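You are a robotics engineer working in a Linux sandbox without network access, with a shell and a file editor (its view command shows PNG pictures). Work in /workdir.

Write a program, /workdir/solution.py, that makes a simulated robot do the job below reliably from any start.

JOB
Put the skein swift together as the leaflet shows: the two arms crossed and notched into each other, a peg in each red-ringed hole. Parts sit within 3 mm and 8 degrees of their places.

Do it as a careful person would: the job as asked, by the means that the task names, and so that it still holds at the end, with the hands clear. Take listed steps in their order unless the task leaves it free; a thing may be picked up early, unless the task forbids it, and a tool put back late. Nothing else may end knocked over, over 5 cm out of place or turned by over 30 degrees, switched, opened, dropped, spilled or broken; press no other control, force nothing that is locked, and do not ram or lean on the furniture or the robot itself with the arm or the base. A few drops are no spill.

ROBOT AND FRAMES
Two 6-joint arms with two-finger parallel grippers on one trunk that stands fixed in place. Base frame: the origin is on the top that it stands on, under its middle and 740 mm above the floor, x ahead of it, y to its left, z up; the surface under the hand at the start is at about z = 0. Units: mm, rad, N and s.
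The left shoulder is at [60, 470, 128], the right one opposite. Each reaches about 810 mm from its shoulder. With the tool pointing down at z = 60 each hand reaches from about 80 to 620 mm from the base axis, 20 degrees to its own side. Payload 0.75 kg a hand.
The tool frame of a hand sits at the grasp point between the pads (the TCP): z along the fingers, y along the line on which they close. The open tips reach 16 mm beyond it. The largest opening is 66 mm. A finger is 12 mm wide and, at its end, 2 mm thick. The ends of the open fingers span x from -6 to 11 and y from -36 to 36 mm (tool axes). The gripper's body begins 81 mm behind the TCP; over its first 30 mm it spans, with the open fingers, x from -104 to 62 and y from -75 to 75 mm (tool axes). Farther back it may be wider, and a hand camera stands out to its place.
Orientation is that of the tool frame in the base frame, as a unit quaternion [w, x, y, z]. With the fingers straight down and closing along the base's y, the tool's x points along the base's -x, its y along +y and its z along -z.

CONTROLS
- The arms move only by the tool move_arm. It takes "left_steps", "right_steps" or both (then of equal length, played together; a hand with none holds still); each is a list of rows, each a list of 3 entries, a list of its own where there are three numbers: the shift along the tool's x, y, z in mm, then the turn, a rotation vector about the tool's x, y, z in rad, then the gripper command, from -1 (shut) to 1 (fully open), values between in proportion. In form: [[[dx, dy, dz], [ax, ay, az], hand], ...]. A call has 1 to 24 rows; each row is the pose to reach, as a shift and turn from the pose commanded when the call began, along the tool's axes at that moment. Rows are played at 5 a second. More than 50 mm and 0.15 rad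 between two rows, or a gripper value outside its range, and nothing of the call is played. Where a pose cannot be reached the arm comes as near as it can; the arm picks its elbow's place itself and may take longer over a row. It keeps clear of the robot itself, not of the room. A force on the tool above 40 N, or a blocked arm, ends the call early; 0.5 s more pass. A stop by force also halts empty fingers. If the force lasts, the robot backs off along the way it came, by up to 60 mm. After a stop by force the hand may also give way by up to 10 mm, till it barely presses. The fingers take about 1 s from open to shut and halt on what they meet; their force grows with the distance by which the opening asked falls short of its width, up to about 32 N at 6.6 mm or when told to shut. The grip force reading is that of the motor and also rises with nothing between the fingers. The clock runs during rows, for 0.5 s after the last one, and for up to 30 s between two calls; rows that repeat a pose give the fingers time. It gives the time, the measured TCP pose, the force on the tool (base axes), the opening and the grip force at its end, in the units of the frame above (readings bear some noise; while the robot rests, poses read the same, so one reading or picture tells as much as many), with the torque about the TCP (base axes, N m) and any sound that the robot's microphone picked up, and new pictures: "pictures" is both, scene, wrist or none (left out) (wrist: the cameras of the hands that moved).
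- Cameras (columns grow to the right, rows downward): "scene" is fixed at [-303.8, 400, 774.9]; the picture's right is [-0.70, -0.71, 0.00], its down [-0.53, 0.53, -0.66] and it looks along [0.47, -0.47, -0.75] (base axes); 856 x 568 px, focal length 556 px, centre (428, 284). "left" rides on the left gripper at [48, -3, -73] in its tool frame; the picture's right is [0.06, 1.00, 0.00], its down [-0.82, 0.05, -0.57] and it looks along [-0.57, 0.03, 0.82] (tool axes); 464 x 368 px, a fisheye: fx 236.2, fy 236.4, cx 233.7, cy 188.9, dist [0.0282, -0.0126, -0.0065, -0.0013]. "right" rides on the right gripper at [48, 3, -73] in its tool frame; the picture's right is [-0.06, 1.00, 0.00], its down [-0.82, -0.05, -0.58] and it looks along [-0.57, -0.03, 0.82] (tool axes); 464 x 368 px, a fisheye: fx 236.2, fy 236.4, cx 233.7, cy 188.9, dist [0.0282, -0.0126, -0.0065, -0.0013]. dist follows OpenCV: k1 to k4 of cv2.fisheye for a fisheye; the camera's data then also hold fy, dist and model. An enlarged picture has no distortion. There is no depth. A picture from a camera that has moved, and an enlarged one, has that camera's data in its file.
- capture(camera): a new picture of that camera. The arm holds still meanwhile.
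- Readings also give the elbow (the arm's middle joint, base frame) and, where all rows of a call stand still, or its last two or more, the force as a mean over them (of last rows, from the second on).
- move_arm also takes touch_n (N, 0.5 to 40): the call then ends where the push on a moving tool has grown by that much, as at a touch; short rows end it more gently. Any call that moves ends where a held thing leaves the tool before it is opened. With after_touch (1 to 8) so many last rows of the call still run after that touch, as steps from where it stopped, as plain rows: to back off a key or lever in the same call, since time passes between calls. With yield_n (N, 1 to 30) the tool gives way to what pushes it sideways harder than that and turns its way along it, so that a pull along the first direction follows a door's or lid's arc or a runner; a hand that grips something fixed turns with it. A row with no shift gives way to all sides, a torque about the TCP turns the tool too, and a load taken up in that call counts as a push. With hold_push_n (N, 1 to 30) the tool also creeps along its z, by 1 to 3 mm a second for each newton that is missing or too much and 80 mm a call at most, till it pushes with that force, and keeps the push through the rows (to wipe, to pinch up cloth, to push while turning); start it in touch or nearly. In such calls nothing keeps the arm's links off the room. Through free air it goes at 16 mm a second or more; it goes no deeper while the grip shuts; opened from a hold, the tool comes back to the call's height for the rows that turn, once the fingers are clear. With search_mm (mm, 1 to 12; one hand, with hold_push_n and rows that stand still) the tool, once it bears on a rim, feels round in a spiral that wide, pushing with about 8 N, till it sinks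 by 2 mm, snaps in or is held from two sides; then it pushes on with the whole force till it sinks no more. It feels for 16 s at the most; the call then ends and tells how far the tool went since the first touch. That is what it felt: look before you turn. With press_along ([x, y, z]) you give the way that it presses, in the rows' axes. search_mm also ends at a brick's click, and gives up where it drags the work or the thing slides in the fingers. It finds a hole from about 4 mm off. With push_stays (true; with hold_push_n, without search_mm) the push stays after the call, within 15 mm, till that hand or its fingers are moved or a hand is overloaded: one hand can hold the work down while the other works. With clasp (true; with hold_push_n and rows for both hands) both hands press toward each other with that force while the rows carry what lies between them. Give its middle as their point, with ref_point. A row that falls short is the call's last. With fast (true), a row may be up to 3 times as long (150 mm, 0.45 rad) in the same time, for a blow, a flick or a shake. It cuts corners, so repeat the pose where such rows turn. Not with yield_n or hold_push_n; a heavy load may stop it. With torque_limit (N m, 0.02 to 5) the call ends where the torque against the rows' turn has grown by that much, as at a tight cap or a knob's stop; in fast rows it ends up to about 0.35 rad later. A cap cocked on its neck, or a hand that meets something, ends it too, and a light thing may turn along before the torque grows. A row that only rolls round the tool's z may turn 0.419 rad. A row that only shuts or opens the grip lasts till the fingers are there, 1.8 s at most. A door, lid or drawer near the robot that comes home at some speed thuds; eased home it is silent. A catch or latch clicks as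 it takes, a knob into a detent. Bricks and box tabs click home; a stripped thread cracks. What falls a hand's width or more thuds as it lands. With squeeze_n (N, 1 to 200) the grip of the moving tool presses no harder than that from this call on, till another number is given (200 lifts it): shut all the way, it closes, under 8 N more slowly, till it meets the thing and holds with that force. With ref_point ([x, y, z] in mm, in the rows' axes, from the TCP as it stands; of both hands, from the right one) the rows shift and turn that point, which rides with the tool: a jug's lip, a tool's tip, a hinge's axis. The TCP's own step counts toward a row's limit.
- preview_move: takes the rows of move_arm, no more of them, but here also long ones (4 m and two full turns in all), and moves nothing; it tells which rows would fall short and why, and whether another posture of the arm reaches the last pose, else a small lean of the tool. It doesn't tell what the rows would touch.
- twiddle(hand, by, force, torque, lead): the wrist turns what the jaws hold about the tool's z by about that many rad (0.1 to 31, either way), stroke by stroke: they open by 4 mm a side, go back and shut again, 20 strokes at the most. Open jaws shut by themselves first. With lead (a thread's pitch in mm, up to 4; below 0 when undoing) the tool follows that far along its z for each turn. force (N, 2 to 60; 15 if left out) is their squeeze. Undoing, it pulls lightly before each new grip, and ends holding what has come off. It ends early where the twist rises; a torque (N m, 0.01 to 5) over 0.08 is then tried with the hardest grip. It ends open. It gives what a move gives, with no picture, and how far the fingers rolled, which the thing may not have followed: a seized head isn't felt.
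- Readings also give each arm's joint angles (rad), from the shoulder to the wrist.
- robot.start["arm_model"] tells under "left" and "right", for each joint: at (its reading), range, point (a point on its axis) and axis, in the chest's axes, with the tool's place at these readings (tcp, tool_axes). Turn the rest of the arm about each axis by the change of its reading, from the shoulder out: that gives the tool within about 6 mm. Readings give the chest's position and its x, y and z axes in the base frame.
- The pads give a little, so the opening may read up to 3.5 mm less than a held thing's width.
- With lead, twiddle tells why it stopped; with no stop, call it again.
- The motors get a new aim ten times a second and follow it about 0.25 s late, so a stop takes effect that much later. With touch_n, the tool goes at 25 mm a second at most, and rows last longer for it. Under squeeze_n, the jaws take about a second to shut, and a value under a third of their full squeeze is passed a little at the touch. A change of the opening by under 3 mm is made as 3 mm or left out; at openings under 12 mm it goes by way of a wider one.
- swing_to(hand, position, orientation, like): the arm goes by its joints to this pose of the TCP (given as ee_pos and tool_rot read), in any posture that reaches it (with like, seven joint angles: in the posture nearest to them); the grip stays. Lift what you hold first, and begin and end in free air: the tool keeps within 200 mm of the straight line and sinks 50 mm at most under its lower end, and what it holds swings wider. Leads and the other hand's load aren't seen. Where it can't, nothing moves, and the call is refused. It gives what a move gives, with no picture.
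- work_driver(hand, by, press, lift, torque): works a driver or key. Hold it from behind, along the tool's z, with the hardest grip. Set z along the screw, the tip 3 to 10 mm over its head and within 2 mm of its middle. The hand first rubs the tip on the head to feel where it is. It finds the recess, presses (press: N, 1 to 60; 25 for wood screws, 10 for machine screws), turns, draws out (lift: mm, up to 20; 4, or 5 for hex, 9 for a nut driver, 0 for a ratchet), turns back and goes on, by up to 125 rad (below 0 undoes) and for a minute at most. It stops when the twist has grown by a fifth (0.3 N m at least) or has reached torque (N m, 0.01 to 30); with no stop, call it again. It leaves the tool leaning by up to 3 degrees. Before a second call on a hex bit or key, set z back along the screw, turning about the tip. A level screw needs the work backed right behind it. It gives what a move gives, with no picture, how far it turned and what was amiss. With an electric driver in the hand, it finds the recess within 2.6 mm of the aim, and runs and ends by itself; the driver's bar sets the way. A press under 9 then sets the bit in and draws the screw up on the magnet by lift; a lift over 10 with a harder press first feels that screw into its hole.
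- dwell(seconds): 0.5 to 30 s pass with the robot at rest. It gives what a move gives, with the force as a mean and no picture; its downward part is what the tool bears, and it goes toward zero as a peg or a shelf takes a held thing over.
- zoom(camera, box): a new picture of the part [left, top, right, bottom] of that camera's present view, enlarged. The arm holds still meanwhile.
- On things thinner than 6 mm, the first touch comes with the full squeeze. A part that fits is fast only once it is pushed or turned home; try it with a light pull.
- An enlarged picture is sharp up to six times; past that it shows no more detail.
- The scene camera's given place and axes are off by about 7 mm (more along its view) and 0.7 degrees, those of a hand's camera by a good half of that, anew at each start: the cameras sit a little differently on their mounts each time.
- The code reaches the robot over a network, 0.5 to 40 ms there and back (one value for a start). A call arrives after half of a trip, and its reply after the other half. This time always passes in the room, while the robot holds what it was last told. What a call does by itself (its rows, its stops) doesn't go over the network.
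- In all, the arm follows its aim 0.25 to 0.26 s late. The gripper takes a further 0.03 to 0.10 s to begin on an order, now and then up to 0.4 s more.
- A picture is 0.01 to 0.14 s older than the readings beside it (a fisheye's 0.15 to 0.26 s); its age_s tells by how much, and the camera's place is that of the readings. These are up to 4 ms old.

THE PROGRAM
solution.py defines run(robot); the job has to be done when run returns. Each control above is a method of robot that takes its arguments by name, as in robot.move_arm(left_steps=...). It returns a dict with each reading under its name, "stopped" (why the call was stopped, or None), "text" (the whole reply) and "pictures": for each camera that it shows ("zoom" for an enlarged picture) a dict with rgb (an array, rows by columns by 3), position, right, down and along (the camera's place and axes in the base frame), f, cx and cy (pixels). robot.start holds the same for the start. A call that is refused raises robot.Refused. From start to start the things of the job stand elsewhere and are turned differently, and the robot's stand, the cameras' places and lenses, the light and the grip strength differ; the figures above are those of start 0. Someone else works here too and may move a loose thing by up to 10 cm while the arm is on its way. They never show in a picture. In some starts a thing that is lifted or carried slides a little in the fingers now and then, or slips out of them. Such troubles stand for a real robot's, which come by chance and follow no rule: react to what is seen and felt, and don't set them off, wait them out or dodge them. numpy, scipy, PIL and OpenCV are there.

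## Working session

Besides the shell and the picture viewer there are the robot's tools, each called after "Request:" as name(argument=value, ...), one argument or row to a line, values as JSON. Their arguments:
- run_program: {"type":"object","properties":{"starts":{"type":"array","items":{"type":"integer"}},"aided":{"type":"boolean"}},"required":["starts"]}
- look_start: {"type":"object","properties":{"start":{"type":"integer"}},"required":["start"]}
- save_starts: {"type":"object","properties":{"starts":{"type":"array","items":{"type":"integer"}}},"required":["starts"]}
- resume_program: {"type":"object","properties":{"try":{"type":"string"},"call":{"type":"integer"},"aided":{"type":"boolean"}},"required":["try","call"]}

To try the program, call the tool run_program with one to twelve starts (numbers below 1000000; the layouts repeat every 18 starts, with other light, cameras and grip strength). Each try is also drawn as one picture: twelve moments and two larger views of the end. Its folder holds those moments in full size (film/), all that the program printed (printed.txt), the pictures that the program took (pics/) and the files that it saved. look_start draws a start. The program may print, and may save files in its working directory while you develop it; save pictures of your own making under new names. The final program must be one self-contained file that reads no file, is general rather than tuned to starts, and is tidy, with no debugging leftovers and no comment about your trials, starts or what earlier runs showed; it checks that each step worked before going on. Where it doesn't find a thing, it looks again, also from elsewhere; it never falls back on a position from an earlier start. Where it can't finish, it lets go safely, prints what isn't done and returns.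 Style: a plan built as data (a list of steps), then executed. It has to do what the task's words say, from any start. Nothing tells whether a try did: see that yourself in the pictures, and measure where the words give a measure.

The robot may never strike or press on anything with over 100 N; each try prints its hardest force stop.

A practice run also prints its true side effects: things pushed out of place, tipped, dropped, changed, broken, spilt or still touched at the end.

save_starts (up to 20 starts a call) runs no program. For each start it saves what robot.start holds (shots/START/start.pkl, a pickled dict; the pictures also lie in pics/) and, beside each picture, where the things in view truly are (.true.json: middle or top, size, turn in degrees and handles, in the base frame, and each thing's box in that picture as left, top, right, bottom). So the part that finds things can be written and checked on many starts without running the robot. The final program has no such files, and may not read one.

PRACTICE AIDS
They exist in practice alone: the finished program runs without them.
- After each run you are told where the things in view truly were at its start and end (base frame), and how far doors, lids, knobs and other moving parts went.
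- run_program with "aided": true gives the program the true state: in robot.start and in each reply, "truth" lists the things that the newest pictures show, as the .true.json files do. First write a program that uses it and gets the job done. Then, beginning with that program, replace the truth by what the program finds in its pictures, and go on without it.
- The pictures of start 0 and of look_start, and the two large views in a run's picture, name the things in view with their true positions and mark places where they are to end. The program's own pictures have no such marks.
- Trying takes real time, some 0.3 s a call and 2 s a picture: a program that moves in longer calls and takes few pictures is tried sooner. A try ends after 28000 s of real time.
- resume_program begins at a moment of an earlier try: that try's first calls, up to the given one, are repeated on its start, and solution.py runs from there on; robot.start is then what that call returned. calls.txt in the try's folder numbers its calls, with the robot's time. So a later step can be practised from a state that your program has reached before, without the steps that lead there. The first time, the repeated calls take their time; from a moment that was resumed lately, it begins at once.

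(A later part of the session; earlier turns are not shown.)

```bash
cd /workdir && cat src/c_table.py
```

```text
# ---------------------------------------------------------------- what stands on the table

def solid(centre, half, radius=0.0, R=None):
    """A box with these half sizes, widened by radius across its z: with no width of its own, a cylinder."""
    return Pose(R, centre), np.array(half, float), radius


def pillar(x, y, radius, height):
    return solid((x, y, height / 2), (0, 0, height / 2), radius)


def rod(a, b, radius):
    return solid((a + b) / 2, (0, 0, np.linalg.norm(b - a) / 2), radius, swing(UP, unit(b - a)))


def distances(points, solids):
    """Signed distance of each point from each solid."""
    flat, columns = points.reshape(-1, 3).astype(np.float32), []
    for pose, half, radius in solids:
        x, y, z = np.abs((flat - pose.t.astype(np.float32)) @ pose.R.astype(np.float32)).T - half.astype(np.float32)[:, None]
        across = np.hypot(np.maximum(x, 0), np.maximum(y, 0)) + np.minimum(np.maximum(x, y), 0) - np.float32(radius)
        columns.append(np.hypot(np.maximum(across, 0), np.maximum(z, 0)) + np.minimum(np.maximum(across, z), 0))
    return np.stack(columns, -1).reshape(*points.shape[:-1], -1)


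def upright(pose, pivot=(0, 0, 0)):
    """The pose stood exactly level about one of its points, unless it clearly leans."""
    return pose.turned(swing(pose.axis, UP), pose(pivot)) if angle_between(pose.axis, UP) < 9 * DEG else pose


def tool_down(yaw, lean):
    """Tool rotation with the fingers leaning from straight down toward yaw, and the camera on the opposite side."""
    return about(2, yaw) @ about(1, -np.asarray(lean, float)) @ np.diag([-1.0, 1, -1])


def grasp(lean, pad, point):
    """The tool's pose in a part's frame that puts a spot between the pads on a point of the part."""
    R = tool_down(0.0, lean * DEG)
    return Pose(R, point - R @ pad)


class Thing:
    """A loose thing. It is at place on its base, which is another thing, a hand, or None for the table.

    looks, turns and least_score serve to search for it, and wobble to find it again. tilt_error says how well a picture
    tells its tilt about x and y. stay names the time that it has spent at one place.
    """
    shape = looks = solids = tilt_error = None
    turns, wobble, least_score, at_rest = np.zeros(1), np.zeros(1), 0.8, Pose()
    stays = itertools.count()

    def __init__(self, name):
        self.name, self.base, self.place, self.riders = name, None, Pose(), []
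        self.lost, self.stay = True, None

    @property
    def pose(self):
        return self.base.pose @ self.place if self.base else self.place

    @property
    def root(self):
        return self.base.root if isinstance(self.base, Thing) else self

    def family(self):
        """Itself and all that sits on it."""
        return [self] + [member for rider in self.riders for member in rider.family()]

    def put(self, pose):
        """Note where it was seen; what it sits on and what sits on it go along."""
        if isinstance(self.base, Thing):
            self.base.put(pose @ self.place.inv())
        else:
            self.place = self.base.pose.inv() @ pose if self.base else pose

    def move_to(self, base, place):
        if self.base:
            self.base.riders.remove(self)
        if base:
            base.riders.append(self)
        self.base, self.place, self.lost, self.stay = base, place, False, next(self.stays)

    def hulls(self, margin):
        """Points round each of its solids."""
        corners = grid([-1, 0, 1], [-1, 0, 1], both(1))[:, None]
        return [(self.pose @ pose)((corners * half + circle_points((0, 0, 0), radius + margin, 99)[0]).reshape(-1, 3))
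                for pose, half, radius in self.solids]

    def could_be(self, view, pose, others):
        return True


class Foot(Thing):
    shape, looks, least_score, tilt_error, top = FOOT, FOOT_LOOKS, 0.7, (0.6, 0.6), PIN_TOP
    solids = [pillar(0, 0, FOOT_RADIUS, 16), pillar(0, 0, 19, SEAT_HEIGHT), pillar(0, 0, 4, PIN_TOP)]


class Block(Thing):
    shape, looks, least_score, tilt_error = BLOCK, BLOCK_LOOKS, 1.0, (1.0, 1.0)
    turns, wobble = np.arange(0, 180, 10) * DEG, np.array([-10, -5, 0, 5, 10, 80, 85, 90, 95, 100]) * DEG
    solids = [solid((0, 0, BLOCK_HEIGHT / 2), (55, 60, BLOCK_HEIGHT / 2))]


class Leaflet(Thing):
    shape, looks, least_score, tilt_error = LEAFLET, LEAFLET_LOOKS, 0.65, (3.0, 3.0)
    turns, wobble = np.arange(0, 360, 6) * DEG, np.array([-4, 0, 4]) * DEG
    solids = [solid(LEAFLET.face((0, 0, 150)), (222, 12, 160), R=LEAFLET.face.R), solid((0, 45, 85), (130, 55, 85))]


class Arm(Thing):
    """A bar of the swift. It is held beside its notch, so that the camera looks down on its middle hole."""
    looks, tilt_error, top = ARM_LOOKS, (4.0, 0.6), ARM_HEIGHT
    turns, wobble = np.arange(0, 180, 3) * DEG, np.arange(-9, 10, 3) * DEG
    solids = [solid((0, 0, ARM_HEIGHT / 2), (ARM_LENGTH / 2, ARM_WIDTH / 2, ARM_HEIGHT / 2))]
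    balls = np.array([(x, y, 10, 11.5) for x in np.linspace(-152, 152, 19) for y in (-6, 6)])
    spins = Pose.flat(0, 0, 0, [0, np.pi])
    grasps = [grasp(lean, (3.5, 0, 9), (30, 0, 12.5)) for lean in (-25, -12, 0, 12, 25)]
    swings = np.arange(-12, 13, 3) * DEG
    pivot, opening, widths, clear_of_tips, lift, stir_reach = (0, 0, ARM_HEIGHT), 48.0, (25, 33), 24.0, 45.0, 4.0
    close_up, seat_view = grid([-75, 160], both(25), [ARM_HEIGHT]), grid([0], both(130), [ARM_HEIGHT])

    def __init__(self, name, tone):
        super().__init__(name)
        self.shape, self.tone = ARMS[tone], tone

    def could_be(self, view, pose, others):
        """Its rings have to be red, and its wood of the right tone: the dark one is reddish even where it glares."""
        _, redness, _ = colours_at(view, pose(ARM_LOOKS[0][2]), others)
        _, a, b = colours_at(view, pose(ARM_LOOKS[2][2]), others)
        dark = 2 * np.sum(a > 0.45 * b - 2.5) > len(a)
        return 2 * np.sum(redness > 24) >= len(redness) and dark == (self.tone == "dark")


class Peg(Thing):
    """A peg. It is held by its knob with a leaning hand, so that the camera sees its tenon."""
    shape, looks, at_rest = PEG, LYING_PEG_LOOKS, Pose(about(1, 88 * DEG), (0, 0, 8.4))
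    turns = np.arange(0, 360, 10) * DEG
    solids = [pillar(0, 0, 10.9, PEG_LENGTH)]
    balls = np.array([(0, 0, 4, 4.5)] + [(0, 0, z, 10.5) for z in (20, 38, 56, 75)])
    spins = Pose.flat(0, 0, 0, np.arange(0, 360, 15) * DEG)
    grasps = [grasp(lean, (3.5, 0, -1), (0, 0, 77)) for lean in (22, 31, 40)]
    swings = np.arange(-30, 31, 2.5) * DEG
    pivot, opening, widths, clear_of_tips, lift, stir_reach = (0, 0, 77), 42.0, (10, 24), 28.0, 35.0, 1.6
    close_up, seat_view = grid(both(22), both(22), [-5, PEG_LENGTH]), grid(both(45), both(45), [TENON])


Sighting = namedtuple("Sighting", "arm stay reading R t tilt_error")


class Table:
    """The robot's picture of the table: what stands where, and how its arms get past it."""

    def __init__(self, robot):
        self.robot = robot
        self.hands = [Hand(robot, "left"), Hand(robot, "right")]
        self.foot, self.block, self.leaflet = Foot("foot"), Block("peg block"), Leaflet("leaflet")
        self.dark, self.pale = Arm("dark arm", "dark"), Arm("pale arm", "pale")
        self.pegs = [Peg(f"peg {i + 1}") for i in range(4)]
        for peg, (x, y) in zip(self.pegs, BLOCK_HOLES):
            peg.move_to(self.block, Pose.flat(x, y, BLOCK_HEIGHT - TENON))
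        self.things = [self.foot, self.dark, self.pale, self.block, self.leaflet] + self.pegs
        self.fixtures = [pillar(0, 0, 54, 110), rod(np.array([0.0, 0, 80]), np.array([-230.0, 0, 780]), 36)]
        for hand in self.hands:
            x, y, _ = hand.shoulder
            self.fixtures += [pillar(x, y, 117, 55), pillar(x, y, 82, 100), solid((x - 120, y, 32), (85, 55, 32))]
        self.sightings, self.anchors, self.places, self.scene_shift = [], {}, {}, np.zeros(2)
        self.active = self.hands[0]
        self.chance = np.random.default_rng(0)

    def known(self, but=()):
        return [thing for thing in self.things if not thing.root.lost and thing not in but]

    # -- keeping clear

    def obstacles(self, hand, load):
        """(owner, solid) of everything that this hand could run into; the other arm makes way unless it holds a part."""
        found = [("table", solid((0, 0, -50), (3e3, 3e3, 50))), (hand, pillar(*hand.shoulder[:2], 62, 190))]
        found += [("fixture", fixture) for fixture in self.fixtures]
        for other in self.hands:
            if other is not hand:
                _, fore, tool = other.links(other.q if other.load else PARKED)
                found += [(other, part) for part in (pillar(*other.shoulder[:2], 62, 190), rod(other.shoulder, fore.t, 50),
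                                                     rod(fore.t, tool(-HAND_LENGTH * UP), 55), rod(tool(-240 * UP), tool(20 * UP), 115))]
        return found + [(thing, (thing.pose @ pose, half, radius)) for thing in self.known([load, hand.load])
                        for pose, half, radius in thing.solids]

    def clearance(self, hand, q, opening=None, load=None, hold=None, touching=()):
        """How far the arm and a load are from anything, in each posture; fingers and load may be at the touching things.

        With no opening given, the hand is taken as it is now.
        """
        if opening is None:
            opening, load, hold = max(hand.width, hand.opening), hand.load, hand.load and hand.load.place
        centres, radii = hand.balls(q, opening)
        tips = len(radii) - 2 * len(FINGER_BALLS)
        if load:
            centres = np.concatenate([centres, (hand.forward(q) @ hold)(load.balls[:, :3])], -2)
            radii = np.r_[radii, load.balls[:, 3]]
        owners, solids = zip(*self.obstacles(hand, load))
        gaps = distances(centres, solids) - radii[:, None].astype(np.float32)
        gaps[..., :len(UPPER_BALLS), owners.index(hand)] = np.inf
        gaps[..., tips:, [i for i, owner in enumerate(owners) if owner in touching]] = np.inf
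        return gaps.min((-1, -2))

    def strain(self, hand, tools, *carrying, touching=(), room=25.0):
        """How awkward each tool pose is for this hand; infinite if it cannot be had."""
        q = hand.inverse(tools)
        wrist = tools.t - HAND_LENGTH * tools.axis - hand.shoulder
        span, spare = np.linalg.norm(wrist, axis=-1), np.minimum(q - JOINT_LOW, JOINT_HIGH - q)
        possible = (span < 597) & (spare > 0).all(-1)
        gap = np.full(span.shape, -1.0)
        if possible.any():
            gap[possible] = self.clearance(hand, q[possible], *carrying, touching=touching)
        excess = [(span - 545) / 22, (span - 400) / 200, (170 - np.linalg.norm(wrist[..., :2], axis=-1)) / 40, (0.3 - spare.min(-1)) / 0.12,
                  3 * (1 - gap / room), np.abs(q[..., 3]) / 0.8, np.abs(q[..., WRIST_ROLL]) / 4]
        excess += [(2 - np.linalg.norm(tools.R - bad.R, axis=(-1, -2)) / 0.4) * (np.linalg.norm(tools.t - bad.t, axis=-1) < 110)
                   for bad in hand.shunned]
        return np.where(gap > 1.5, sum(np.maximum(x, 0) ** 2 for x in excess), np.inf)

    def route(self, hand, goal):
        """Postures to pass through on the way to goal, well clear of everything."""
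        start = hand.q
        travel = np.linalg.norm(np.diff(hand.balls(np.linspace(start, goal, 9), 0)[0], axis=0), axis=-1).max(1).sum()
        share = np.linspace(0, 1, int(np.clip(travel / 22, 8, 36)))[:, None]

        def rate(vias):
            knots = np.concatenate([np.tile(start, (len(vias), 1, 1)), vias, np.tile(goal, (len(vias), 1, 1))], 1)
            q = knots[:, :-1, None] + share * np.diff(knots, axis=1)[:, :, None]
            gaps = self.clearance(hand, q)
            stride = np.linalg.norm(np.diff(knots, axis=1) * (500, 500, 350, 150, 200, 120), axis=-1)[..., None] / len(share)
            height = hand.forward(q).t[..., 2] / 300 if hand.load else 0
            least = gaps.min((1, 2))
            cost = (stride * (1 + height + (np.maximum(32 - gaps, 0) / 6) ** 2)).sum((1, 2))
            return cost + 300 * np.maximum(needed - least, 0), least

        ends = np.array([start, goal])
        needed = min(14.0, self.clearance(hand, ends).min() - 1)
        straight = np.linspace(start, goal, 4)[None, 1:3]
        if rate(straight)[1][0] >= (30 if needed == 14 else needed):
            return [goal]
        raised = np.array([(0, -up, -bend, 0, up + bend, 0) for up in (0, 0.15, 0.35, 0.6, 0.9) for bend in (0.2, 0, -0.3, -0.6)])
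        vias = np.concatenate([straight + raised[:, None], ends + raised[:, None]])
        for spread in (0.3, 0.2, 0.15, 0.1, 0.05, 0.0):
            vias = np.clip(vias, JOINT_LOW, JOINT_HIGH)
            cost, least = rate(vias)
            best, gap = vias[np.argsort(cost)[:4]], least[cost.argmin()]
            vias = np.concatenate([best, np.repeat(best, 7, 0) + self.chance.normal(0, spread, (28, 2, 6)) * (0.6, 0.6, 1, 1, 1, 1.5)])
        if gap < min(needed, 5):
            hand.shunned.append(hand.forward(goal))
            raise Trouble(f"there is no free way for the {hand.side} arm")
        return [*best[0], goal]

    def travel(self, hand, q):
        """Take a hand to posture q, after the other one has got out of its way."""
        for other in self.hands:
            if other is not hand and not other.load:
                self.park(other)
        self.active = hand
        for posture in self.route(hand, q):
            hand.move(posture, 20.0 if hand.load else 30.0)

    def park(self, hand):
        if not hand.parked:
            self.active = hand
            for posture in self.route(hand, PARKED):
                hand.move(posture, 30.0)

    def go_and_face(self, hand, point, distance, unlike=()):
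        """Bring the hand's camera to look at a point from some distance, turned otherwise than the unlike tool poses."""
        yaws, leans = np.meshgrid(np.arange(0, 360, 20) * DEG, np.array([-25, -12, 0, 15, 30]) * DEG)
        R = tool_down(yaws.ravel(), leans.ravel())
        tools = Pose(R, point - R @ (hand.mount.t + distance * unit(np.array([-0.3, 0, 1]))))
        cost = self.strain(hand, tools, room=60.0)
        for earlier in unlike:
            cost += 6 * np.maximum(1.2 - np.linalg.norm(rotvec_of(R @ earlier.R.T), axis=1), 0)
        if np.isinf(cost.min()):
            return False
        self.travel(hand, hand.inverse(tools[cost.argmin()]))
        return True

    # -- seeing

    def scene(self):
        """A new picture of the scene camera, enlarged round the table."""
        box = View(self.robot.start["pictures"]["scene"]).box_round(grid([-400, 700], both(480), [0, 250]))
        view = View(self.robot.zoom(camera="scene", box=box)["pictures"]["zoom"])
        view.pose = view.pose.shifted(np.r_[self.scene_shift, 0])
        view.hide_balls(np.linspace((0, 0, 30), (-230, 0, 780), 40), np.r_[48, 45, 40, np.full(37, 26)])
        for hand in self.hands:
            view.hide_balls(*hand.balls(hand.q, hand.width))
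        return view

    def others(self, members):
        return [(other.shape, other.pose) for other in self.known(members)]

    def learn(self):
        """Fit both arms' joint offsets, and where things stood in each stay, to all that was seen.

        They stand level on the table, and the scene camera has their places right but for a common shift.
        """
        arm, stay, readings, R, t, tilt_errors = map(np.array, zip(*self.sightings))
        stays = sorted({*stay, *self.anchors})
        anchors = np.array([self.anchors.get(key, (np.nan, np.nan)) for key in stays])
        index, far = np.searchsorted(stays, stay), np.linalg.norm(t, axis=1, keepdims=True)
        shoulders = np.array([hand.shoulder - self.hands[0].shoulder for hand in self.hands])

        def seen(offsets):
            return (self.hands[0].forward(readings + offsets[arm]) @ Pose(R, t)).shifted(shoulders[arm])

        def misses(x):
            shift, places, poses = x[12:14], x[14:].reshape(-1, 2), seen(x[:12].reshape(2, 6) * OFFSET_SPREAD)
            errors = np.c_[poses.t[:, 2:] / (2 + 0.004 * far), poses.R[:, 2, 1::-1] / (tilt_errors * DEG),
                           (poses.t[:, :2] - places[index]) / (1.5 + 0.015 * far)]
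            return np.r_[errors.ravel(), np.nan_to_num(anchors + shift - places).ravel() / 5, shift / 12, x[:12]]

        offsets, places = np.array([hand.offsets for hand in self.hands]), anchors + self.scene_shift
        places[index] = seen(offsets).t[:, :2]
        x = np.r_[(offsets / OFFSET_SPREAD).ravel(), self.scene_shift, places.ravel()]
        for loss in ("soft_l1", "cauchy"):
            x = least_squares(misses, x, loss=loss, f_scale=2.0, x_scale=np.r_[np.ones(12), np.full(len(x) - 12, 5)], max_nfev=15).x
        for hand, offsets in zip(self.hands, x[:12].reshape(2, 6)):
            hand.offsets = offsets * OFFSET_SPREAD
        self.scene_shift, self.places = x[12:14], dict(zip(stays, x[14:].reshape(-1, 2)))

    def reconcile(self):
        """Put each thing where all sightings together have it."""
        for thing in self.known():
            if thing.stay in self.places:
                thing.put(Pose.flat(*self.places[thing.stay], 0, thing.pose.yaw))

    def accept(self, view, thing, pose):
        """Take a pose as seen; a thing that stands on the table also teaches the arms their joint offsets."""
        hand = view.hand
        if hand is None:
            pose = pose.shifted((view.eye - pose.t) * (thing.at_rest.t[2] - pose.t[2]) / (view.eye[2] - pose.t[2]))
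            self.anchors[thing.stay] = pose.t[:2] - self.scene_shift
        elif thing.tilt_error and thing.base is None:
            seen = hand.pose.inv() @ pose
            self.sightings.append(Sighting(self.hands.index(hand), thing.stay, hand.reading, seen.R, seen.t, thing.tilt_error))
            self.learn()
            view.pose, pose = hand.pose @ hand.mount, hand.pose @ seen
        thing.put(pose)

    def fit_near(self, view, members, guess, slack):
        """The fit of a thing, and of the riders listed after it, within slack of a guess; None if it does not show there."""
        thing, others = members[0], self.others(members)
        shape = Group([(member.shape, thing.pose.inv() @ member.pose) for member in members])
        fit = match(view, shape, guess, slack, thing.wobble, others)
        good = fit.support > 0.6 and fit.count > 40 and abs(fit.pose.t[2] - guess.t[2]) < 28
        return fit if good and (thing.base or thing.could_be(view, fit.pose, others)) else None

    def spot(self, view, thing, slack):
        """Find a thing, with the pegs in it, within slack of where it is thought to be."""
        fit = self.fit_near(view, [thing] + [peg for peg in thing.riders if peg in self.pegs], upright(thing.pose), slack)
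        if fit:
            self.accept(view, thing, fit.pose)
        return bool(fit)

    def search(self, view, thing):
        """Look all over a picture for a thing and what sits on it."""
        members, laden = thing.family(), thing.riders and not thing.lost
        looks = [(name, weight, (thing.pose.inv() @ member.pose)(points)) for member in members
                 if member is thing or member not in self.pegs for name, weight, points in member.looks]
        rest = view.without([hull for other in self.known(members) for hull in other.hulls(3)])
        places = likely_places(rest, looks, thing.pose.yaw + np.arange(-45, 45, 3) * DEG if laden else thing.turns)
        fits = [(score, self.fit_near(view, members, guess @ thing.at_rest, 12)) for score, guess in places if score > thing.least_score]
        fits = [(score * fit.support, fit.pose) for score, fit in fits if fit]
        if fits:
            thing.move_to(None, thing.pose)
            self.accept(view, thing, max(fits, key=lambda item: item[0])[1])
        return bool(fits)

    def track(self, view, thing, pivot=(0, 0, 0), afresh=False):
        """Follow a thing that has hardly moved near its pivot; a held one may have slid or swung between the fingers."""
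        others, held = self.others([thing]), thing.base in self.hands
        guess = thing.pose if held else upright(thing.pose, pivot)
        fit = refine([view], thing.shape, guess, (12, 6, 3, 2), others, (2, 2, 3), 4.0)
        if afresh or fit.support < 0.72:
            turns, plane = (thing.swings, thing.base.pose @ Pose(about(0, np.pi / 2))) if held else ([0.0], None)
            fit = max(fit, match(view, thing.shape, guess, 12, turns, others, plane), key=lambda found: found.support)
        found = fit.support > 0.55 and fit.count > 30
        if found:
            thing.put(fit.pose)
        return found
```

```bash
cd /workdir && cat src/d_steps.py
```

```text
# ---------------------------------------------------------------- putting a part in its place

class Seat:
    """Where one of parts belongs: at place on base.

    Coming down, the part's point mate meets the base entry mm above that; from stand_off the camera sees both.
    """

    def __init__(self, parts, base, place, mate, entry, stand_off, keyed=False):
        self.parts, self.base, self.place, self.mate = parts, base, place, np.array(mate, float)
        self.entry, self.stand_off, self.keyed = entry, np.array(stand_off, float), keyed
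        self.mouth, self.part = np.r_[place.t[:2], base.top], None

    def goal(self):
        return upright(self.base.pose, self.mouth) @ self.place

    def miss(self, pose):
        """Where the mating point of a part with this pose is, counted from where it belongs."""
        return pose(self.mate) - self.goal()(self.mate)

    def holds(self, fit):
        """Whether a part that was seen like this sits in the seat."""
        goal = self.goal()
        askew = abs(np.sin(fit.pose.yaw - goal.yaw)) if self.keyed else 0
        return np.abs(self.miss(fit.pose)).max() < 3.0 + fit.spread and angle_between(fit.pose.axis, goal.axis) < 8 * DEG and askew < 0.1


class Fitting:
    """Putting a hand's load into a seat, under the eye of that hand's camera."""
    HOVER = 7.0

    def __init__(self, table, hand, seat, spin):
        self.table, self.hand, self.part, self.seat, self.spin = table, hand, hand.load, seat, spin
        self.lead = np.zeros(3)

    def tool(self, offset):
        """The tool pose that has the part at an offset from its place."""
        return self.seat.goal() @ self.spin @ Pose(None, offset) @ self.part.place.inv()

    def posture(self, height):
        return self.hand.inverse(self.tool(height * UP))

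    def watch(self):
        """See the part and its seat in one picture; returns how far it is from its place."""
        part, seat = self.part, self.seat
        view = self.hand.look(np.vstack([part.pose(part.close_up), seat.goal()(part.seat_view)]))
        if not (self.table.track(view, part) and self.table.track(view, seat.base, seat.mouth)):
            raise Trouble(f"the {part.name} and the {seat.base.name} cannot both be seen")
        return seat.miss(part.pose)

    def onto_seat(self, lead=0.0):
        """The posture that has the part right at the mouth of its seat, changing only the shoulder and the fine joints."""
        seat, goal = self.seat, self.seat.goal() @ self.spin
        joints, aim = [WAIST, WRIST_PITCH, SHOULDER] + [WRIST_ROLL] * seat.keyed, goal(seat.mate) + (seat.entry - 1) * UP + lead

        def error(angles):
            q[joints] = angles
            pose = self.hand.forward(q) @ self.part.place
            return np.r_[pose(seat.mate) - aim, [60 * wrap(pose.yaw - goal.yaw)] * seat.keyed]

        q = self.hand.q
        q[joints] = least_squares(error, q[joints], x_scale=0.01).x
        return q

    def line_up(self):
        """Nudge the hovering part sideways until a turn of the shoulder alone would bring it down into its seat."""
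        hand, mate = self.hand, self.seat.mate
        for _ in range(2):
            self.watch()
            for nudges in range(4):
                q = self.onto_seat(self.lead)
                q[SHOULDER] = hand.q[SHOULDER]
                if np.linalg.norm(((hand.forward(q) @ self.part.place)(mate) - self.part.pose(mate))[:2]) < 0.5:
                    break
                hand.move(q, 3.0)
            if nudges == 0:
                break

    def enter(self, widest):
        """Set the part on the mouth of its seat with a light push and stir it there until it sinks in.

        If it lands too far off for that, the next landing is led against the error.
        """
        hand, q = self.hand, self.hand.q
        q[SHOULDER] = self.onto_seat(self.lead)[SHOULDER] + 4.0 / np.linalg.norm((hand.pose.t - hand.shoulder)[:2])
        hand.move(q, 3.0, may_touch=True)
        for radius in (0.5, 1.2, 2.0, 3.0, 4.0, np.inf):
            miss = self.watch()
            if miss[2] < self.seat.entry - 2.2:
                return True
            if radius == 0.5 and np.linalg.norm(miss[:2]) > self.part.stir_reach:
                self.lead[:2] -= 0.7 * miss[:2]
                return False
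            if radius > widest:
                return False
            hand.stir(self.onto_seat(), self.part.place(self.seat.mate), radius)

    def lower(self):
        """Bring the part down in its seat, bit by bit; False if it gets stuck on the way."""
        height, stalls = self.seat.miss(self.part.pose)[2], 0
        while height > 2.0 and stalls < 3:
            q = self.posture(max(height - 10, -2 - stalls))
            self.hand.move(q, 3.0, may_touch=True)
            if stalls:
                self.hand.stir(q, self.part.place(self.seat.mate), 1.0)
            before, height = height, self.watch()[2]
            stalls += height > before - 1.5
        return height <= 2.0

    def run(self):
        hand, above = self.hand, self.seat.entry + self.HOVER
        hand.move(self.posture(above + 8), 12.0)
        for attempt in range(4):
            self.watch()
            hand.move(self.posture(above), 6.0)
            self.line_up()
            if self.enter(self.part.stir_reach + 0.5 + attempt) and self.lower():
                return
            hand.move(hand.inverse(hand.pose.shifted((above + 8 - self.seat.miss(self.part.pose)[2]) * UP)), 6.0)
        raise Trouble(f"the {self.part.name} does not go in")


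# ---------------------------------------------------------------- the steps of the job

LOOKOUTS = [(65, 0.0), (45, 0.5), (80, 1.0), (20, 0.8)]
Way = namedtuple("Way", "strain hand part spin grip")


class Job(Table):
    """The actions that the plan is made of."""

    def __init__(self, robot):
        super().__init__(robot)
        self.on_pin = Seat([self.dark], self.foot, Pose.flat(0, 0, SEAT_HEIGHT), (0, 0, 0), PIN_TOP - SEAT_HEIGHT, (0, 50, 18))
        self.across = Seat([self.pale], self.dark, Pose.flat(0, 0, 0, np.pi / 2), (0, 0, ARM_HEIGHT / 2),
                           PIN_TOP - SEAT_HEIGHT - ARM_HEIGHT / 2, (0, 45, 20), keyed=True)
        self.rings = [Seat(self.pegs, arm, Pose.flat(x, 0, ARM_HEIGHT - TENON), (0, 0, 0), TENON, (-15, 32, 25))
                      for arm in (self.dark, self.pale) for x in both(RING_AT)]
        self.seats = [self.on_pin, self.across] + self.rings
        self.surveyed = self.inspected = False

    # -- finding things

    def lookout(self, hand, index):
        """Look down on the table from high up."""
        inward, far = LOOKOUTS[index]
        self.travel(hand, PARKED + (-hand.sign * inward * DEG, 0.3 * far, -0.35 * far, 0, 0, 0))

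    def survey(self):
        """Find everything, and let each hand learn how it truly stands."""
        for hand in self.hands:
            q = hand.q
            while hand.forward(q).t[2] < 350:
                q[SHOULDER] -= 0.02
            hand.move(q)
            hand.move(PARKED)
        things = [self.foot, self.dark, self.pale, self.block, self.leaflet]
        view = self.scene()
        for thing in things:
            self.search(view, thing)
        for index, hand in itertools.product(range(len(LOOKOUTS)), self.hands):
            if index == 0 or any(thing.lost for thing in things):
                self.lookout(hand, index)
                if hand.mount is hand.given_mount:
                    hand.find_mount()
                view = hand.look()
                for thing in things:
                    if thing.lost or not self.spot(view, thing, 45):
                        self.search(view, thing)
                    self.reconcile()
        missing = [thing.name for thing in things[:4] if thing.lost]
        if missing:
            raise Trouble("not found: " + ", ".join(missing))
        for hand in self.hands[::-1]:
            for view in self.views_of(hand, self.foot.pose(35 * UP), (230, 190)):
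                self.spot(view, self.foot, 30)
                self.reconcile()
        self.surveyed = True

    def views_of(self, hand, point, distances, points=None):
        """Go and see a point from several sides, one for each distance."""
        taken = []
        for distance in distances:
            if self.go_and_face(hand, point, distance, taken):
                taken.append(hand.pose)
                yield hand.look(points)

    def views_round(self, point):
        """Ever more pictures of the table: first those that are to be had at once, then from near a point, then from all over."""
        hand = self.active
        yield hand.look()
        yield self.scene()
        yield from self.views_of(hand, point, (240, 200))
        for index, other in itertools.product(range(len(LOOKOUTS)), [] if hand.load else self.hands):
            self.lookout(other, index)
            yield other.look()
            yield self.scene()

    def seek(self, thing):
        if not any(self.search(view, thing) for view in self.views_round(thing.pose.t * (1, 1, 0))):
            raise Trouble(f"the {thing.name} is nowhere to be seen")

    def locate(self, hand, thing):
        """See a thing afresh from where the hand is; if it has gone from its place, seek it and start over."""
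        before, view = thing.pose, hand.look(np.vstack(thing.hulls(45)))
        found = self.spot(view, thing, 45)
        if not found:
            self.seek(thing.root)
        if not found or np.linalg.norm(thing.pose.t - before.t) > 25:
            raise Trouble(f"the {thing.name} was not where it had been")
        return view

    # -- choosing

    def picking_strain(self, hand, part, grip):
        """The strain of taking a part with a grip, for each of its spins."""
        tools = upright(part.pose, part.pivot) @ part.spins @ grip
        at, before = (self.strain(hand, poses, part.opening, touching=(part, part.base, "table"), room=15.0)
                      for poses in (tools, tools @ Pose(None, -60 * UP)))
        return np.where(np.abs(tools.R[:, 2, 1]) < 0.3, at + 0.3 * before, np.inf)

    def seating_strain(self, hand, part, hold, seat, goals):
        """The strain of bringing a held part to each of the goals, in each of its spins."""
        poses = Pose(goals.R[..., None, :, :], goals.t[..., None, :]) @ part.spins
        touching = (seat.base, self.foot, self.dark, self.pale, "table")
        return sum(share * self.strain(hand, poses.shifted(UP * height) @ hold.inv(), part.opening, part, hold, touching=touching)
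                   for share, height in ((0.7, 0.0), (0.3, seat.entry + 25)))

    def pickings(self, parts):
        """For each hand and grip the best way to take one of the parts; one that is held or has fallen comes first."""
        for hand in self.hands:
            if hand.load in parts:
                return [Way(0.0, hand, hand.load, Pose(), hand.load.place.inv())]
        ways, stray = [], [part for part in parts if part.base is None]
        for hand, grip in itertools.product(self.hands, parts[0].grasps):
            strains = [(self.picking_strain(hand, part, grip), part) for part in stray or parts if part.base in (None, self.block)]
            strain, part = min(strains, key=lambda item: item[0].min())
            if np.isfinite(strain.min()):
                ways.append(Way(strain.min(), hand, part, part.spins[strain.argmin()], grip))
        return ways

    def total_strain(self, way, seat, goals):
        return way.strain + self.seating_strain(way.hand, way.part, way.grip.inv(), seat, goals).min(-1)

    def choose_heading(self):
        """Choose how the cross is to lie, so that it is clear of everything and all its holes are easy to reach."""
        headings = Pose.flat(*self.foot.pose.t, np.arange(0, 180, 5) * DEG)
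        poses, total = {self.foot: headings}, 0
        self.on_pin.place = Pose.flat(0, 0, SEAT_HEIGHT)
        for seat in self.seats:
            goals = poses[seat.parts[0]] = poses[seat.base] @ seat.place
            total += np.min([np.full(len(goals.t), 100.0)] + [self.total_strain(way, seat, goals) for way in self.pickings(seat.parts)], 0)
        self.on_pin.place = Pose.flat(0, 0, SEAT_HEIGHT, headings[total.argmin()].yaw - self.foot.pose.yaw)

    def choose(self, seats):
        """The free seat that is easiest to fill, and the way to do it."""
        options = [(self.total_strain(way, seat, seat.goal()), way, seat) for way in self.pickings(seats[0].parts)
                   for seat in seats if not seat.part]
        strain, way, seat = min(options, key=lambda option: option[0], default=(np.inf, None, None))
        if np.isinf(strain):
            raise Trouble("no hand can bring the part to its place")
        return way, seat

    # -- handling

    def pick(self, way):
        _, hand, part, spin, grip = way
        part.place = part.place @ spin

        def tool(back):
            return upright(part.pose, part.pivot) @ grip @ Pose(None, -back * UP)

        hand.opening = part.opening
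        self.travel(hand, hand.inverse(tool(70)))
        view = self.locate(hand, part.root)
        if np.isinf(self.picking_strain(hand, part, grip)[0]):
            raise Trouble(f"there is no room to take the {part.name} this way")
        for back in (part.clear_of_tips, 0, 0, 0, None):
            if not self.track(view, part, part.pivot):
                raise Trouble(f"the {part.name} was lost from sight")
            if back is None or np.abs(tool(0).local(hand.pose.t) / (2.0, 1.0, 2.5)).max() < 1:
                break
            hand.settle(hand.inverse(tool(back)), 15.0)
            view = hand.look(part.pose(part.close_up))
        hand.grip(0.0)
        if not part.widths[0] < hand.width < part.widths[1]:
            raise Trouble(f"the fingers did not close on the {part.name}")
        part.move_to(hand, hand.pose.inv() @ part.pose)
        hand.setbacks = 0
        hand.settle(hand.inverse(hand.pose.shifted(part.lift * UP)), 8.0)

    def see_load(self, hand):
        part = hand.load
        if not part.widths[0] < hand.width < part.widths[1]:
            raise Trouble(f"the {part.name} has left the fingers")
        if not self.track(hand.look(part.pose(part.close_up)), part, afresh=True):
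            raise Trouble(f"the {part.name} cannot be made out in the fingers")

    def bring(self, hand, seat):
        """Carry the hand's load to a seat, put it in and let go."""
        part = hand.load
        self.see_load(hand)
        strain = self.seating_strain(hand, part, part.place, seat, seat.goal())
        if np.isinf(strain.min()):
            raise Trouble(f"the {part.name} cannot be brought to its place as it is held")
        fitting = Fitting(self, hand, seat, part.spins[strain.argmin()])
        stand_offs = [fitting.tool(seat.stand_off * (1, side, 1) + seat.entry * UP) for side in (1, -1)]
        self.travel(hand, hand.inverse(min(stand_offs, key=lambda tool: self.strain(hand, tool[None])[0])))
        self.see_load(hand)
        self.locate(hand, seat.base)
        fitting.run()
        hand.grip(part.opening)
        part.move_to(seat.base, seat.place @ fitting.spin)
        seat.part = part
        hand.move(hand.inverse(hand.pose @ Pose(None, -35 * UP)), 8.0, may_touch=True)
        hand.move(hand.inverse(hand.pose @ Pose(None, -35 * UP)), 15.0)

    def check(self, seat):
        """See that a seat's part sits in it, if need be from several sides; if it does not, it counts as loose again."""
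        hand, part, fit = self.active, seat.part, None
        points = np.vstack([*part.hulls(12), seat.goal()(part.seat_view)])
        for view in itertools.chain([hand.look(points)], self.views_of(hand, part.pose(part.pivot), (130, 160, 130))):
            if self.spot(view, seat.base, 20):
                fit = self.fit_near(view, [part], part.pose, 8) or fit
                if fit and seat.holds(fit):
                    return
        if not part.riders:
            part.move_to(None, fit.pose if fit else part.pose)
            seat.part, part.lost = None, not fit
        raise Trouble(f"the {part.name} does not sit in its place")

    def fill(self, seats):
        """Fetch a part, put it in one of the seats and see that it sits there."""
        self.inspected = False
        for part in seats[0].parts:
            if part.lost:
                self.seek(part)
        if seats == [self.on_pin]:
            self.choose_heading()
        way, seat = self.choose(seats)
        if not way.hand.load:
            self.pick(way)
        self.bring(way.hand, seat)
        self.check(seat)

    def inspect(self):
        """Look over the finished swift."""
        self.go_and_face(self.active, self.foot.pose(60 * UP), 260)
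        for seat in self.seats:
            self.check(seat)
        self.inspected = True

    # -- getting out of trouble

    def set_down(self, hand):
        """Lay the hand's load on a free spot of the table and let go."""
        part = hand.load
        x, y, yaw = grid(range(120, 361, 40), range(-320, 321, 40), np.arange(0, 360, 30) * DEG).T
        tools = Pose(about(2, yaw), np.c_[x, y, np.full_like(x, -1)]) @ part.place.inv()
        strain = self.strain(hand, tools, part.opening, part, part.place, touching=("table",), room=40.0)
        if np.isinf(strain.min()):
            raise Trouble(f"there is no room to lay down the {part.name}")
        self.travel(hand, hand.inverse(tools[strain.argmin()].shifted(45 * UP)))
        hand.settle(hand.inverse(tools[strain.argmin()]), 5.0)
        hand.grip(part.opening)
        part.move_to(None, part.pose)
        self.rise(hand)

    def rise(self, hand):
        """Lift the hand straight up till it is clear of everything."""
        for step in range(5):
            if hand.pose.t[2] < 200 and (step < 2 or self.clearance(hand, hand.q) < 16):
                hand.move(hand.inverse(hand.pose.shifted(22 * UP)), 8.0, may_touch=True)

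    def recover(self):
        """Take stock after a setback and get the working hand clear; a bar that keeps giving trouble is taken anew."""
        hand, part = self.active, self.active.load
        hand.shunned.append(hand.pose)
        hand.setbacks += 1
        hand.grip(0.0 if part else max(hand.opening, Arm.opening))
        if part and not part.widths[0] < hand.width < part.widths[1]:
            part.move_to(None, part.pose)
            part.lost = True
            hand.grip(part.opening)
        self.rise(hand)
        if isinstance(hand.load, Arm) and hand.setbacks >= 3:
            self.set_down(hand)

    def withdraw(self):
        for hand in self.hands:
            if hand.load:
                self.set_down(hand)
            self.park(hand)

    def withdrawn(self):
        return all(hand.parked and not hand.load for hand in self.hands)


# ---------------------------------------------------------------- the plan

Step = namedtuple("Step", "what do done tries")


def make_plan(job):
    def filling(what, seats, count):
        return Step(what, partial(job.fill, seats), lambda: sum(bool(seat.part) for seat in seats) >= count, 12)

    return [Step("find the parts", job.survey, lambda: job.surveyed, 3),
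            filling("put the dark arm on the foot's pin", [job.on_pin], 1),
            filling("notch the pale arm into the dark one", [job.across], 1),
            *[filling(f"put peg {n} of 4 in a red-ringed hole", job.rings, n) for n in (1, 2, 3, 4)],
            Step("look over the swift", job.inspect, lambda: job.inspected, 3),
            Step("take the hands away", job.withdraw, job.withdrawn, 3)]


def attempt(what, action):
    try:
        action()
    except Exception as trouble:
        print(f"{what}: {trouble}")
        return False
    return True


def run(robot):
    """Always do the first step that is not done; when one has used up its tries, only the last step is left."""
    job = Job(robot)
    plan = make_plan(job)
    tries = {step.what: step.tries for step in plan}
    while undone := [step for step in plan if not step.done()]:
        step = undone[0] if tries[undone[0].what] else plan[-1]
        if step.done() or not tries[step.what]:
            break
        tries[step.what] -= 1
        if not attempt(step.what, step.do):
            attempt("get clear", job.recover)
    print("Not done: " + "; ".join(step.what for step in undone) if undone else "The swift is put together.")
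```

```bash
cd /workdir && cat dev/hook.py dev/show.py dev/pics.py dev/st.py dev/p1.py dev/p3.py dev/lib.py dev/e9.py; ls runs | tr '\n' ' '
```

```text
# ======== dev hook
import pickle, time as _time, os, traceback, io
np.set_printoptions(precision=1,suppress=True,linewidth=170)
_S={'n':0,'fit':None,'pic':0,'log':[],'truth':None,'views':[],'cks':{},'picks':0}
_RESUME=None; _INJECT=None
_out=open('debug.txt','w')
def say(*a):
    print(f"[{_S['n']}]",*a,file=_out,flush=True)
class Spy:
    def __init__(s,r): s.r=r; s.start=r.start; s.Refused=r.Refused
    def __getattr__(s,n):
        def f(**k):
            try: r=getattr(s.r,n)(**k)
            except Exception as e: say('REFUSED',n,str(e)[:200]); raise
            _S['n']+=1; _S['log'].append((n,k,{a:b for a,b in r.items() if a not in ('pictures','arm_model')}))
            if r.get('truth'): _S['truth']=r['truth']
            if r.get('stopped'): say('STOPPED',r['stopped'])
            t=r.get('text','')
            for w in ('thud','click','sound','heard','out of reach'):
                if w in t.lower(): say('SOUND',[l[:200] for l in t.splitlines() if w in l.lower()]); break
            return r
        return f
class _P(pickle.Pickler):
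    def persistent_id(s,o):
        if isinstance(o,type) and globals().get(o.__name__) is o and o.__module__==Job.__module__: return ('cls',o.__name__)
        if isinstance(o,Spy): return ('robot',)
        if isinstance(o,View): return ('lens',[h.side for h in _S['job'].hands if h.lens is o][0])
def _dumps(j):
    b=io.BytesIO(); _P(b).dump(j); return b.getvalue()
def _loads(b,robot):
    class U(pickle.Unpickler):
        def persistent_load(s,p): return globals()[p[1]] if p[0]=='cls' else robot if p[0]=='robot' else View(robot.start['pictures'][p[1]])
    return U(io.BytesIO(b)).load()
def _ps(p): return f"{p.t} yaw{p.yaw/DEG:.1f} ax{p.axis[:2]/DEG}"
_refine=refine
def refine(*a,**k):
    _S['fit']=_refine(*a,**k); _S['fits'].append(_S['fit']); return _S['fit']
_S['fits']=[]
def _mark(view,thing,pose,ok):
    if not hasattr(view,'im'):
        view.im=view.rgb[...,::-1].copy(); view.no=_S['n']
        cv2.drawContours(view.im,cv2.findContours(view.hidden,cv2.RETR_LIST,cv2.CHAIN_APPROX_SIMPLE)[0],-1,(255,0,255))
        cv2.putText(view.im,str(view.no),(4,16),0,0.6,(0,255,255),2)
    if pose is not None:
        for u,v in contour(view,thing.shape,pose,_S['job'].others(thing.family()))[1]: cv2.circle(view.im,(int(u*16),int(v*16)),12,(255,255,0) if ok else (0,0,255),-1,cv2.LINE_AA,4)
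    cv2.imwrite(f"o_{view.no:03d}.jpg",view.im,[1,88])
def _wrap_see(name):
    old=getattr(Table,name)
    def f(self,view,t,*a,**k):
        before=None if t.root.lost else t.pose; _S['fit']=None; _S['fits']=[]; t0=_time.process_time()
        _S['views'].append((_S['n'],name,t.name,view.pose.R,view.pose.t,_dumps(self)))
        ok=old(self,view,t,*a,**k); fit=_S['fit']
        if ok and _S['fits']: fit=min(_S['fits'][::-1],key=lambda x:round(np.abs(x.pose.t-t.pose.t).max(),3)) if name=='track' else fit
        d='' if before is None or not ok else f"d{t.pose.t-before.t}"
        say(f"  {name}{len(_S['fits']) if name=='track' and len(_S['fits'])>1 else ''} {t.name} {'ok' if ok else 'FAIL'}",'' if fit is None else f"s{fit.support:.2f} n{fit.count} e{fit.spread:.2f}",_ps(t.pose) if ok else '',d,f"{_time.process_time()-t0:.1f}s")
        _mark(view,t,t.pose if ok else fit and fit.pose,ok); return ok
    setattr(Table,name,f)
for _n in ('spot','track','search'): _wrap_see(_n)
def _wrap(cls,name,show):
    old=getattr(cls,name)
    def f(self,*a,**k):
        t0=_time.process_time(); r=old(self,*a,**k); say(name,show(self,r,*a),f"{_time.process_time()-t0:.1f}s"); return r
    setattr(cls,name,f)
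_wrap(Table,'learn',lambda j,r,*a:f"{j.hands[0].offsets/DEG} {j.hands[1].offsets/DEG} {j.scene_shift}")
_wrap(Job,'survey',lambda j,r,*a:' '.join(f"{t.name}{t.pose.t[:2]}{t.pose.yaw/DEG:.0f}" for t in j.known(j.pegs)))
_wrap(Hand,'find_mount',lambda h,r,*a:f"{h.side} {(h.given_mount.inv()@h.mount).t}")
_wrap(Hand,'grip',lambda h,r,*a:f"{h.side} {a} width {h.width}")
_wrap(Hand,'move',lambda h,r,q,*a:f"{h.side} tcp {h.pose.t} err {h.pose.t-h.forward(q).t} dq {(h.q-q)*1e3} F {_S['log'][-1][2][h.side+'_ft_force']} w {h.width}")
_wrap(Table,'route',lambda t,r,h,q:f"{h.side} {len(r)} -> {q}")
_wrap(Fitting,'watch',lambda f,r:f"MISS {r} yaw {wrap(2*(f.part.pose.yaw-f.seat.goal().yaw))/2/DEG:.1f} tilt {f.part.pose.axis[:2]/DEG}")
_wrap(Job,'choose_heading',lambda j,r:f"{j.on_pin.goal().yaw/DEG:.0f}")
_wrap(Job,'choose',lambda j,r,*a:f"{r[0].hand.side} {r[0].part.name} seat {j.seats.index(r[1])} pick {r[0].strain:.1f} total {j.total_strain(r[0],r[1],r[1].goal()):.1f} lean {np.arcsin(r[0].grip.axis[0])/DEG:.0f}")
_wrap(Fitting,'lower',lambda j,r,*a:f"{r}")
_wrap(Fitting,'enter',lambda j,r,*a:f"{r} lead {j.lead}")
_wrap(Seat,'holds',lambda s,r,fit:f"{r} miss {s.miss(fit.pose)} tilt {angle_between(fit.pose.axis,s.goal().axis)/DEG:.1f} s{fit.support:.2f} e{fit.spread:.1f}")
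_wrap(Hand,'stir',lambda h,r,q,p,rad:f"{rad} tcp {h.pose.t} F {_S['log'][-1][2][h.side+'_ft_force']}")
_wrap(Job,'see_load',lambda j,r,h:f"{h.side} {h.load.name} hold {_ps(h.load.place.inv())}")
_wrap(Job,'set_down',lambda j,r,h:"")
def checkpoint(j):
    _S['cks'][_S['n']]=_dumps(j); say('CHECKPOINT'); pickle.dump((_S['start'],_S['cks']),open('ck.pkl','wb'))
_Job=Job
_init=Job.__init__
def _i(self,robot):
    _S['job']=self
    if _RESUME:
        robot.start,cks=pickle.load(open(f'/workdir/runs/{_RESUME[0]}/ck.pkl','rb')); _S['n']=_RESUME[1]
        self.__dict__.update(_loads(cks[_RESUME[1]],robot).__dict__); Thing.stays=itertools.count(1000+10*_S['n'])
    else: _init(self,robot)
    _S['start']=robot.start
Job.__init__=_i
def attempt(what,action):
    checkpoint(_S['job'])
    try: action()
    except Trouble as trouble: print(f"{what}: {trouble}"); return False
    except Exception: print(what,traceback.format_exc()[-700:]); return False
    return True
_print=print
def print(*a,**k):
    if 'file' not in k: say('PRINT',*a); a=(f"[{_S['n']}]",)+a
    _print(*a,**k)
_run=run
def run(robot):
    try: _run(Spy(robot))
    except Exception: print(traceback.format_exc()[-1500:])
    pickle.dump((_S['log'],_S['views']),open('log.pkl','wb')); print('robot time',[r['time'] for _,_,r in _S['log'] if 'time' in r][-1],'cpu',round(_time.process_time()))
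# usage: show.py run a b  -> debug lines for calls a..b
import sys,re
run,a,b=sys.argv[1],int(sys.argv[2]),int(sys.argv[3]); pat=sys.argv[4] if len(sys.argv)>4 else ''
for l in open(f'/workdir/runs/{run}/debug.txt'):
    m=re.match(r'\[(\d+)\]',l)
    if m and a<=int(m[1])<=b and re.search(pat,l) and 'CHECKPOINT' not in l: print(re.sub(r' +',' ',re.sub(r' [0-9.]+s$','',re.sub(r' dq \[.*?\]','',l.rstrip())))[:170])
# usage: pics.py cols run:n run:n ...
import sys,glob; sys.path.insert(0,'/workdir/dev'); from mont import mont
fs=[]
for a in sys.argv[2:]:
    r,n=a.split(':'); r=r.replace('_','_start') if 'start' not in r else r
    for k in n.split(','): fs.append(f'/workdir/runs/{r}/o_{int(k):03d}.jpg')
mont(fs,'/workdir/v/a.png',int(sys.argv[1]),440)
# usage: st.py runprefix -> one line per try: landings (miss after the plunge) and what followed
import sys,re,glob,numpy as np
for r in sorted(glob.glob(f'/workdir/runs/{sys.argv[1]}_start*'),key=lambda x:int(x.split('start')[1])):
    o='';seq=[];last=None;stirs=0;land=None
    for l in open(r+'/debug.txt'):
        if '] choose ' in l: o+=' | '+re.search(r'choose (.)\w+ (\w)',l)[1]+':'
        m=re.search(r'MISS \[(.*?)\]',l)
        if m: last=np.array(m[1].split(),float)
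        if '] stir' in l:
            if not stirs: land=last
            stirs+=1
        m=re.search(r'\] enter (\w)',l)
        if m:
            L=land if stirs else last; o+=f" {np.hypot(*L[:2]):.1f}{'s'*stirs}{'+' if m[1]=='T' else '-'}"; stirs=0
        m=re.search(r'\] lower (\w)',l)
        if m: o+=('L'*stirs)+('' if m[1]=='T' else 'X'); stirs=0
        if '] holds False' in l: o+='?'
    print(r.split('start')[1],o)
exec(open('/workdir/dev/lib.py').read())
def mkjob(s):
    st,T=start(s); J=Job(Fake(st))
    for h in J.hands: h.reading=PARKED.copy()
    for t,n in ((J.foot,'foot'),(J.dark,'dark'),(J.pale,'pale'),(J.block,'block'),(J.leaflet,'leaflet')):
        if n in T: t.move_to(None,T[n])
    return J
if __name__=='__main__':
  for s in map(int,sys.argv[1:]):
    J=mkjob(s); t0=time.time(); J.choose_heading(); o=f"{s} head {J.on_pin.goal().yaw/DEG:.0f} {time.time()-t0:.1f}s {'' if not J.leaflet.lost else 'NOLEAF'}"
    for seats in [[J.on_pin],[J.across]]+[J.rings]*4:
        try: w,seat=J.choose(seats)
        except Trouble: o+=' | NONE'; break
        o+=f" | {w.hand.side[0]}{np.arcsin(w.grip.axis[0])/DEG:.0f} {w.strain:.0f}+{J.total_strain(w,seat,seat.goal())-w.strain:.0f}"
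        w.part.move_to(seat.base,seat.place); seat.part=w.part
    print(o)
__name__='x'; exec(open('/workdir/dev/p1.py').read())
for s in map(int,sys.argv[1:]):
    J=mkjob(s); H=np.arange(0,180,7.5); headings=Pose.flat(*J.foot.pose.t,H*DEG); poses={J.foot:headings}
    print(s,{t.name:(t.pose.t[:2].round().tolist(),round(t.pose.yaw/DEG)) for t in J.known(J.pegs)}); print(' '.join(f"{x:4.0f}" for x in H))
    for seat in J.seats:
        goals=poses[seat.parts[0]]=poses[seat.base]@seat.place
        print(' '.join(f"{x:4.1f}" if x<99 else '   -' for x in np.min([np.full(len(H),100.)]+[J.total_strain(w,seat,goals) for w in J.pickings(seat.parts)],0)))
import glob,sys,time,pickle,json
for f in sorted(glob.glob('/workdir/src/*.py')): exec(compile(open(f).read(),f,'exec'))
_t=open('/workdir/dev/tools.py').read(); exec(_t[_t.index('np.set_printoptions'):])
class Fake:
    Refused=RuntimeError
    def __init__(s,st): s.start=st
    def capture(s,camera): return s.start
def load(run): return pickle.load(open(f'/workdir/runs/{run}/log.pkl','rb'))
def zooms(log): return {t:r['pictures']['zoom'] for n,t,k,r in log if n=='zoom'}
def jr(h,r):
    q=np.array(r[h+'_joint angles'])[[0,1,3,4,5,6]]
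    return q*np.array([-1,1,1,-1,1,-1]) if h=='left' else q
def lookviews(s):
    D=pickle.load(open(sorted(glob.glob(f'/workdir/runs/*_start{s}/views.pkl'))[-1],'rb')); V={}
    for k,p in D.items():
        V[k]=View(p)
        if 'hidden' in p: V[k].hidden=p['hidden']
    return V


def _exp(self):
    hand=self.hand; rng=np.random.default_rng(1); J=[WAIST,WRIST_PITCH]
    hand.move(self.posture(self.seat.entry+30),12.0); hand.move(self.posture(self.seat.entry+22),6.0)
    tip=self.part.place(self.seat.mate); q0=hand.q.copy(); a0=hand.aim.copy(); r0=hand.reading.copy()
    print('lag0',(hand.aim-hand.reading)*1e3)
    def show(tag): print(tag,((hand.aim-a0)*1e3)[J],'->',(hand.reading-r0)*1e3)
    for j in (4,0):
        for d in ([2,4,6,8,10,12,14,12,10,8,6,4,2,0,-2,-4,-6] if j==4 else [1,2,3,4,5,6,7,6,5,4,3,2,1,0,-1,-2]):
            A=hand.aim.copy(); A[j]=a0[j]+d*1e-3; hand.play(np.tile(A,(2,1))); show(j)
    raise SystemExit
Fitting.run=_exp
def run(robot):
    try: _run(Spy(robot))
    except SystemExit: pass
002_start4 003_start1 003_start15 004_start15 005_start0 006_start0 007_start0 008_start0 008_start11 008_start7 009_start13 009_start16 009_start2 009_start3 009_start5 009_start8 010_start5 011_start0 012_start0 012_start9 013_start0 013_start1 013_start3 014_start10 014_start11 014_start12 014_start14 014_start15 014_start16 014_start2 014_start4 014_start5 014_start6 014_start7 014_start8 015_start0 016_start10 016_start11 016_start12 016_start13 016_start16 016_start17 016_start2 016_start5 016_start6 016_start7 016_start8 017_start5 018_start5 
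```

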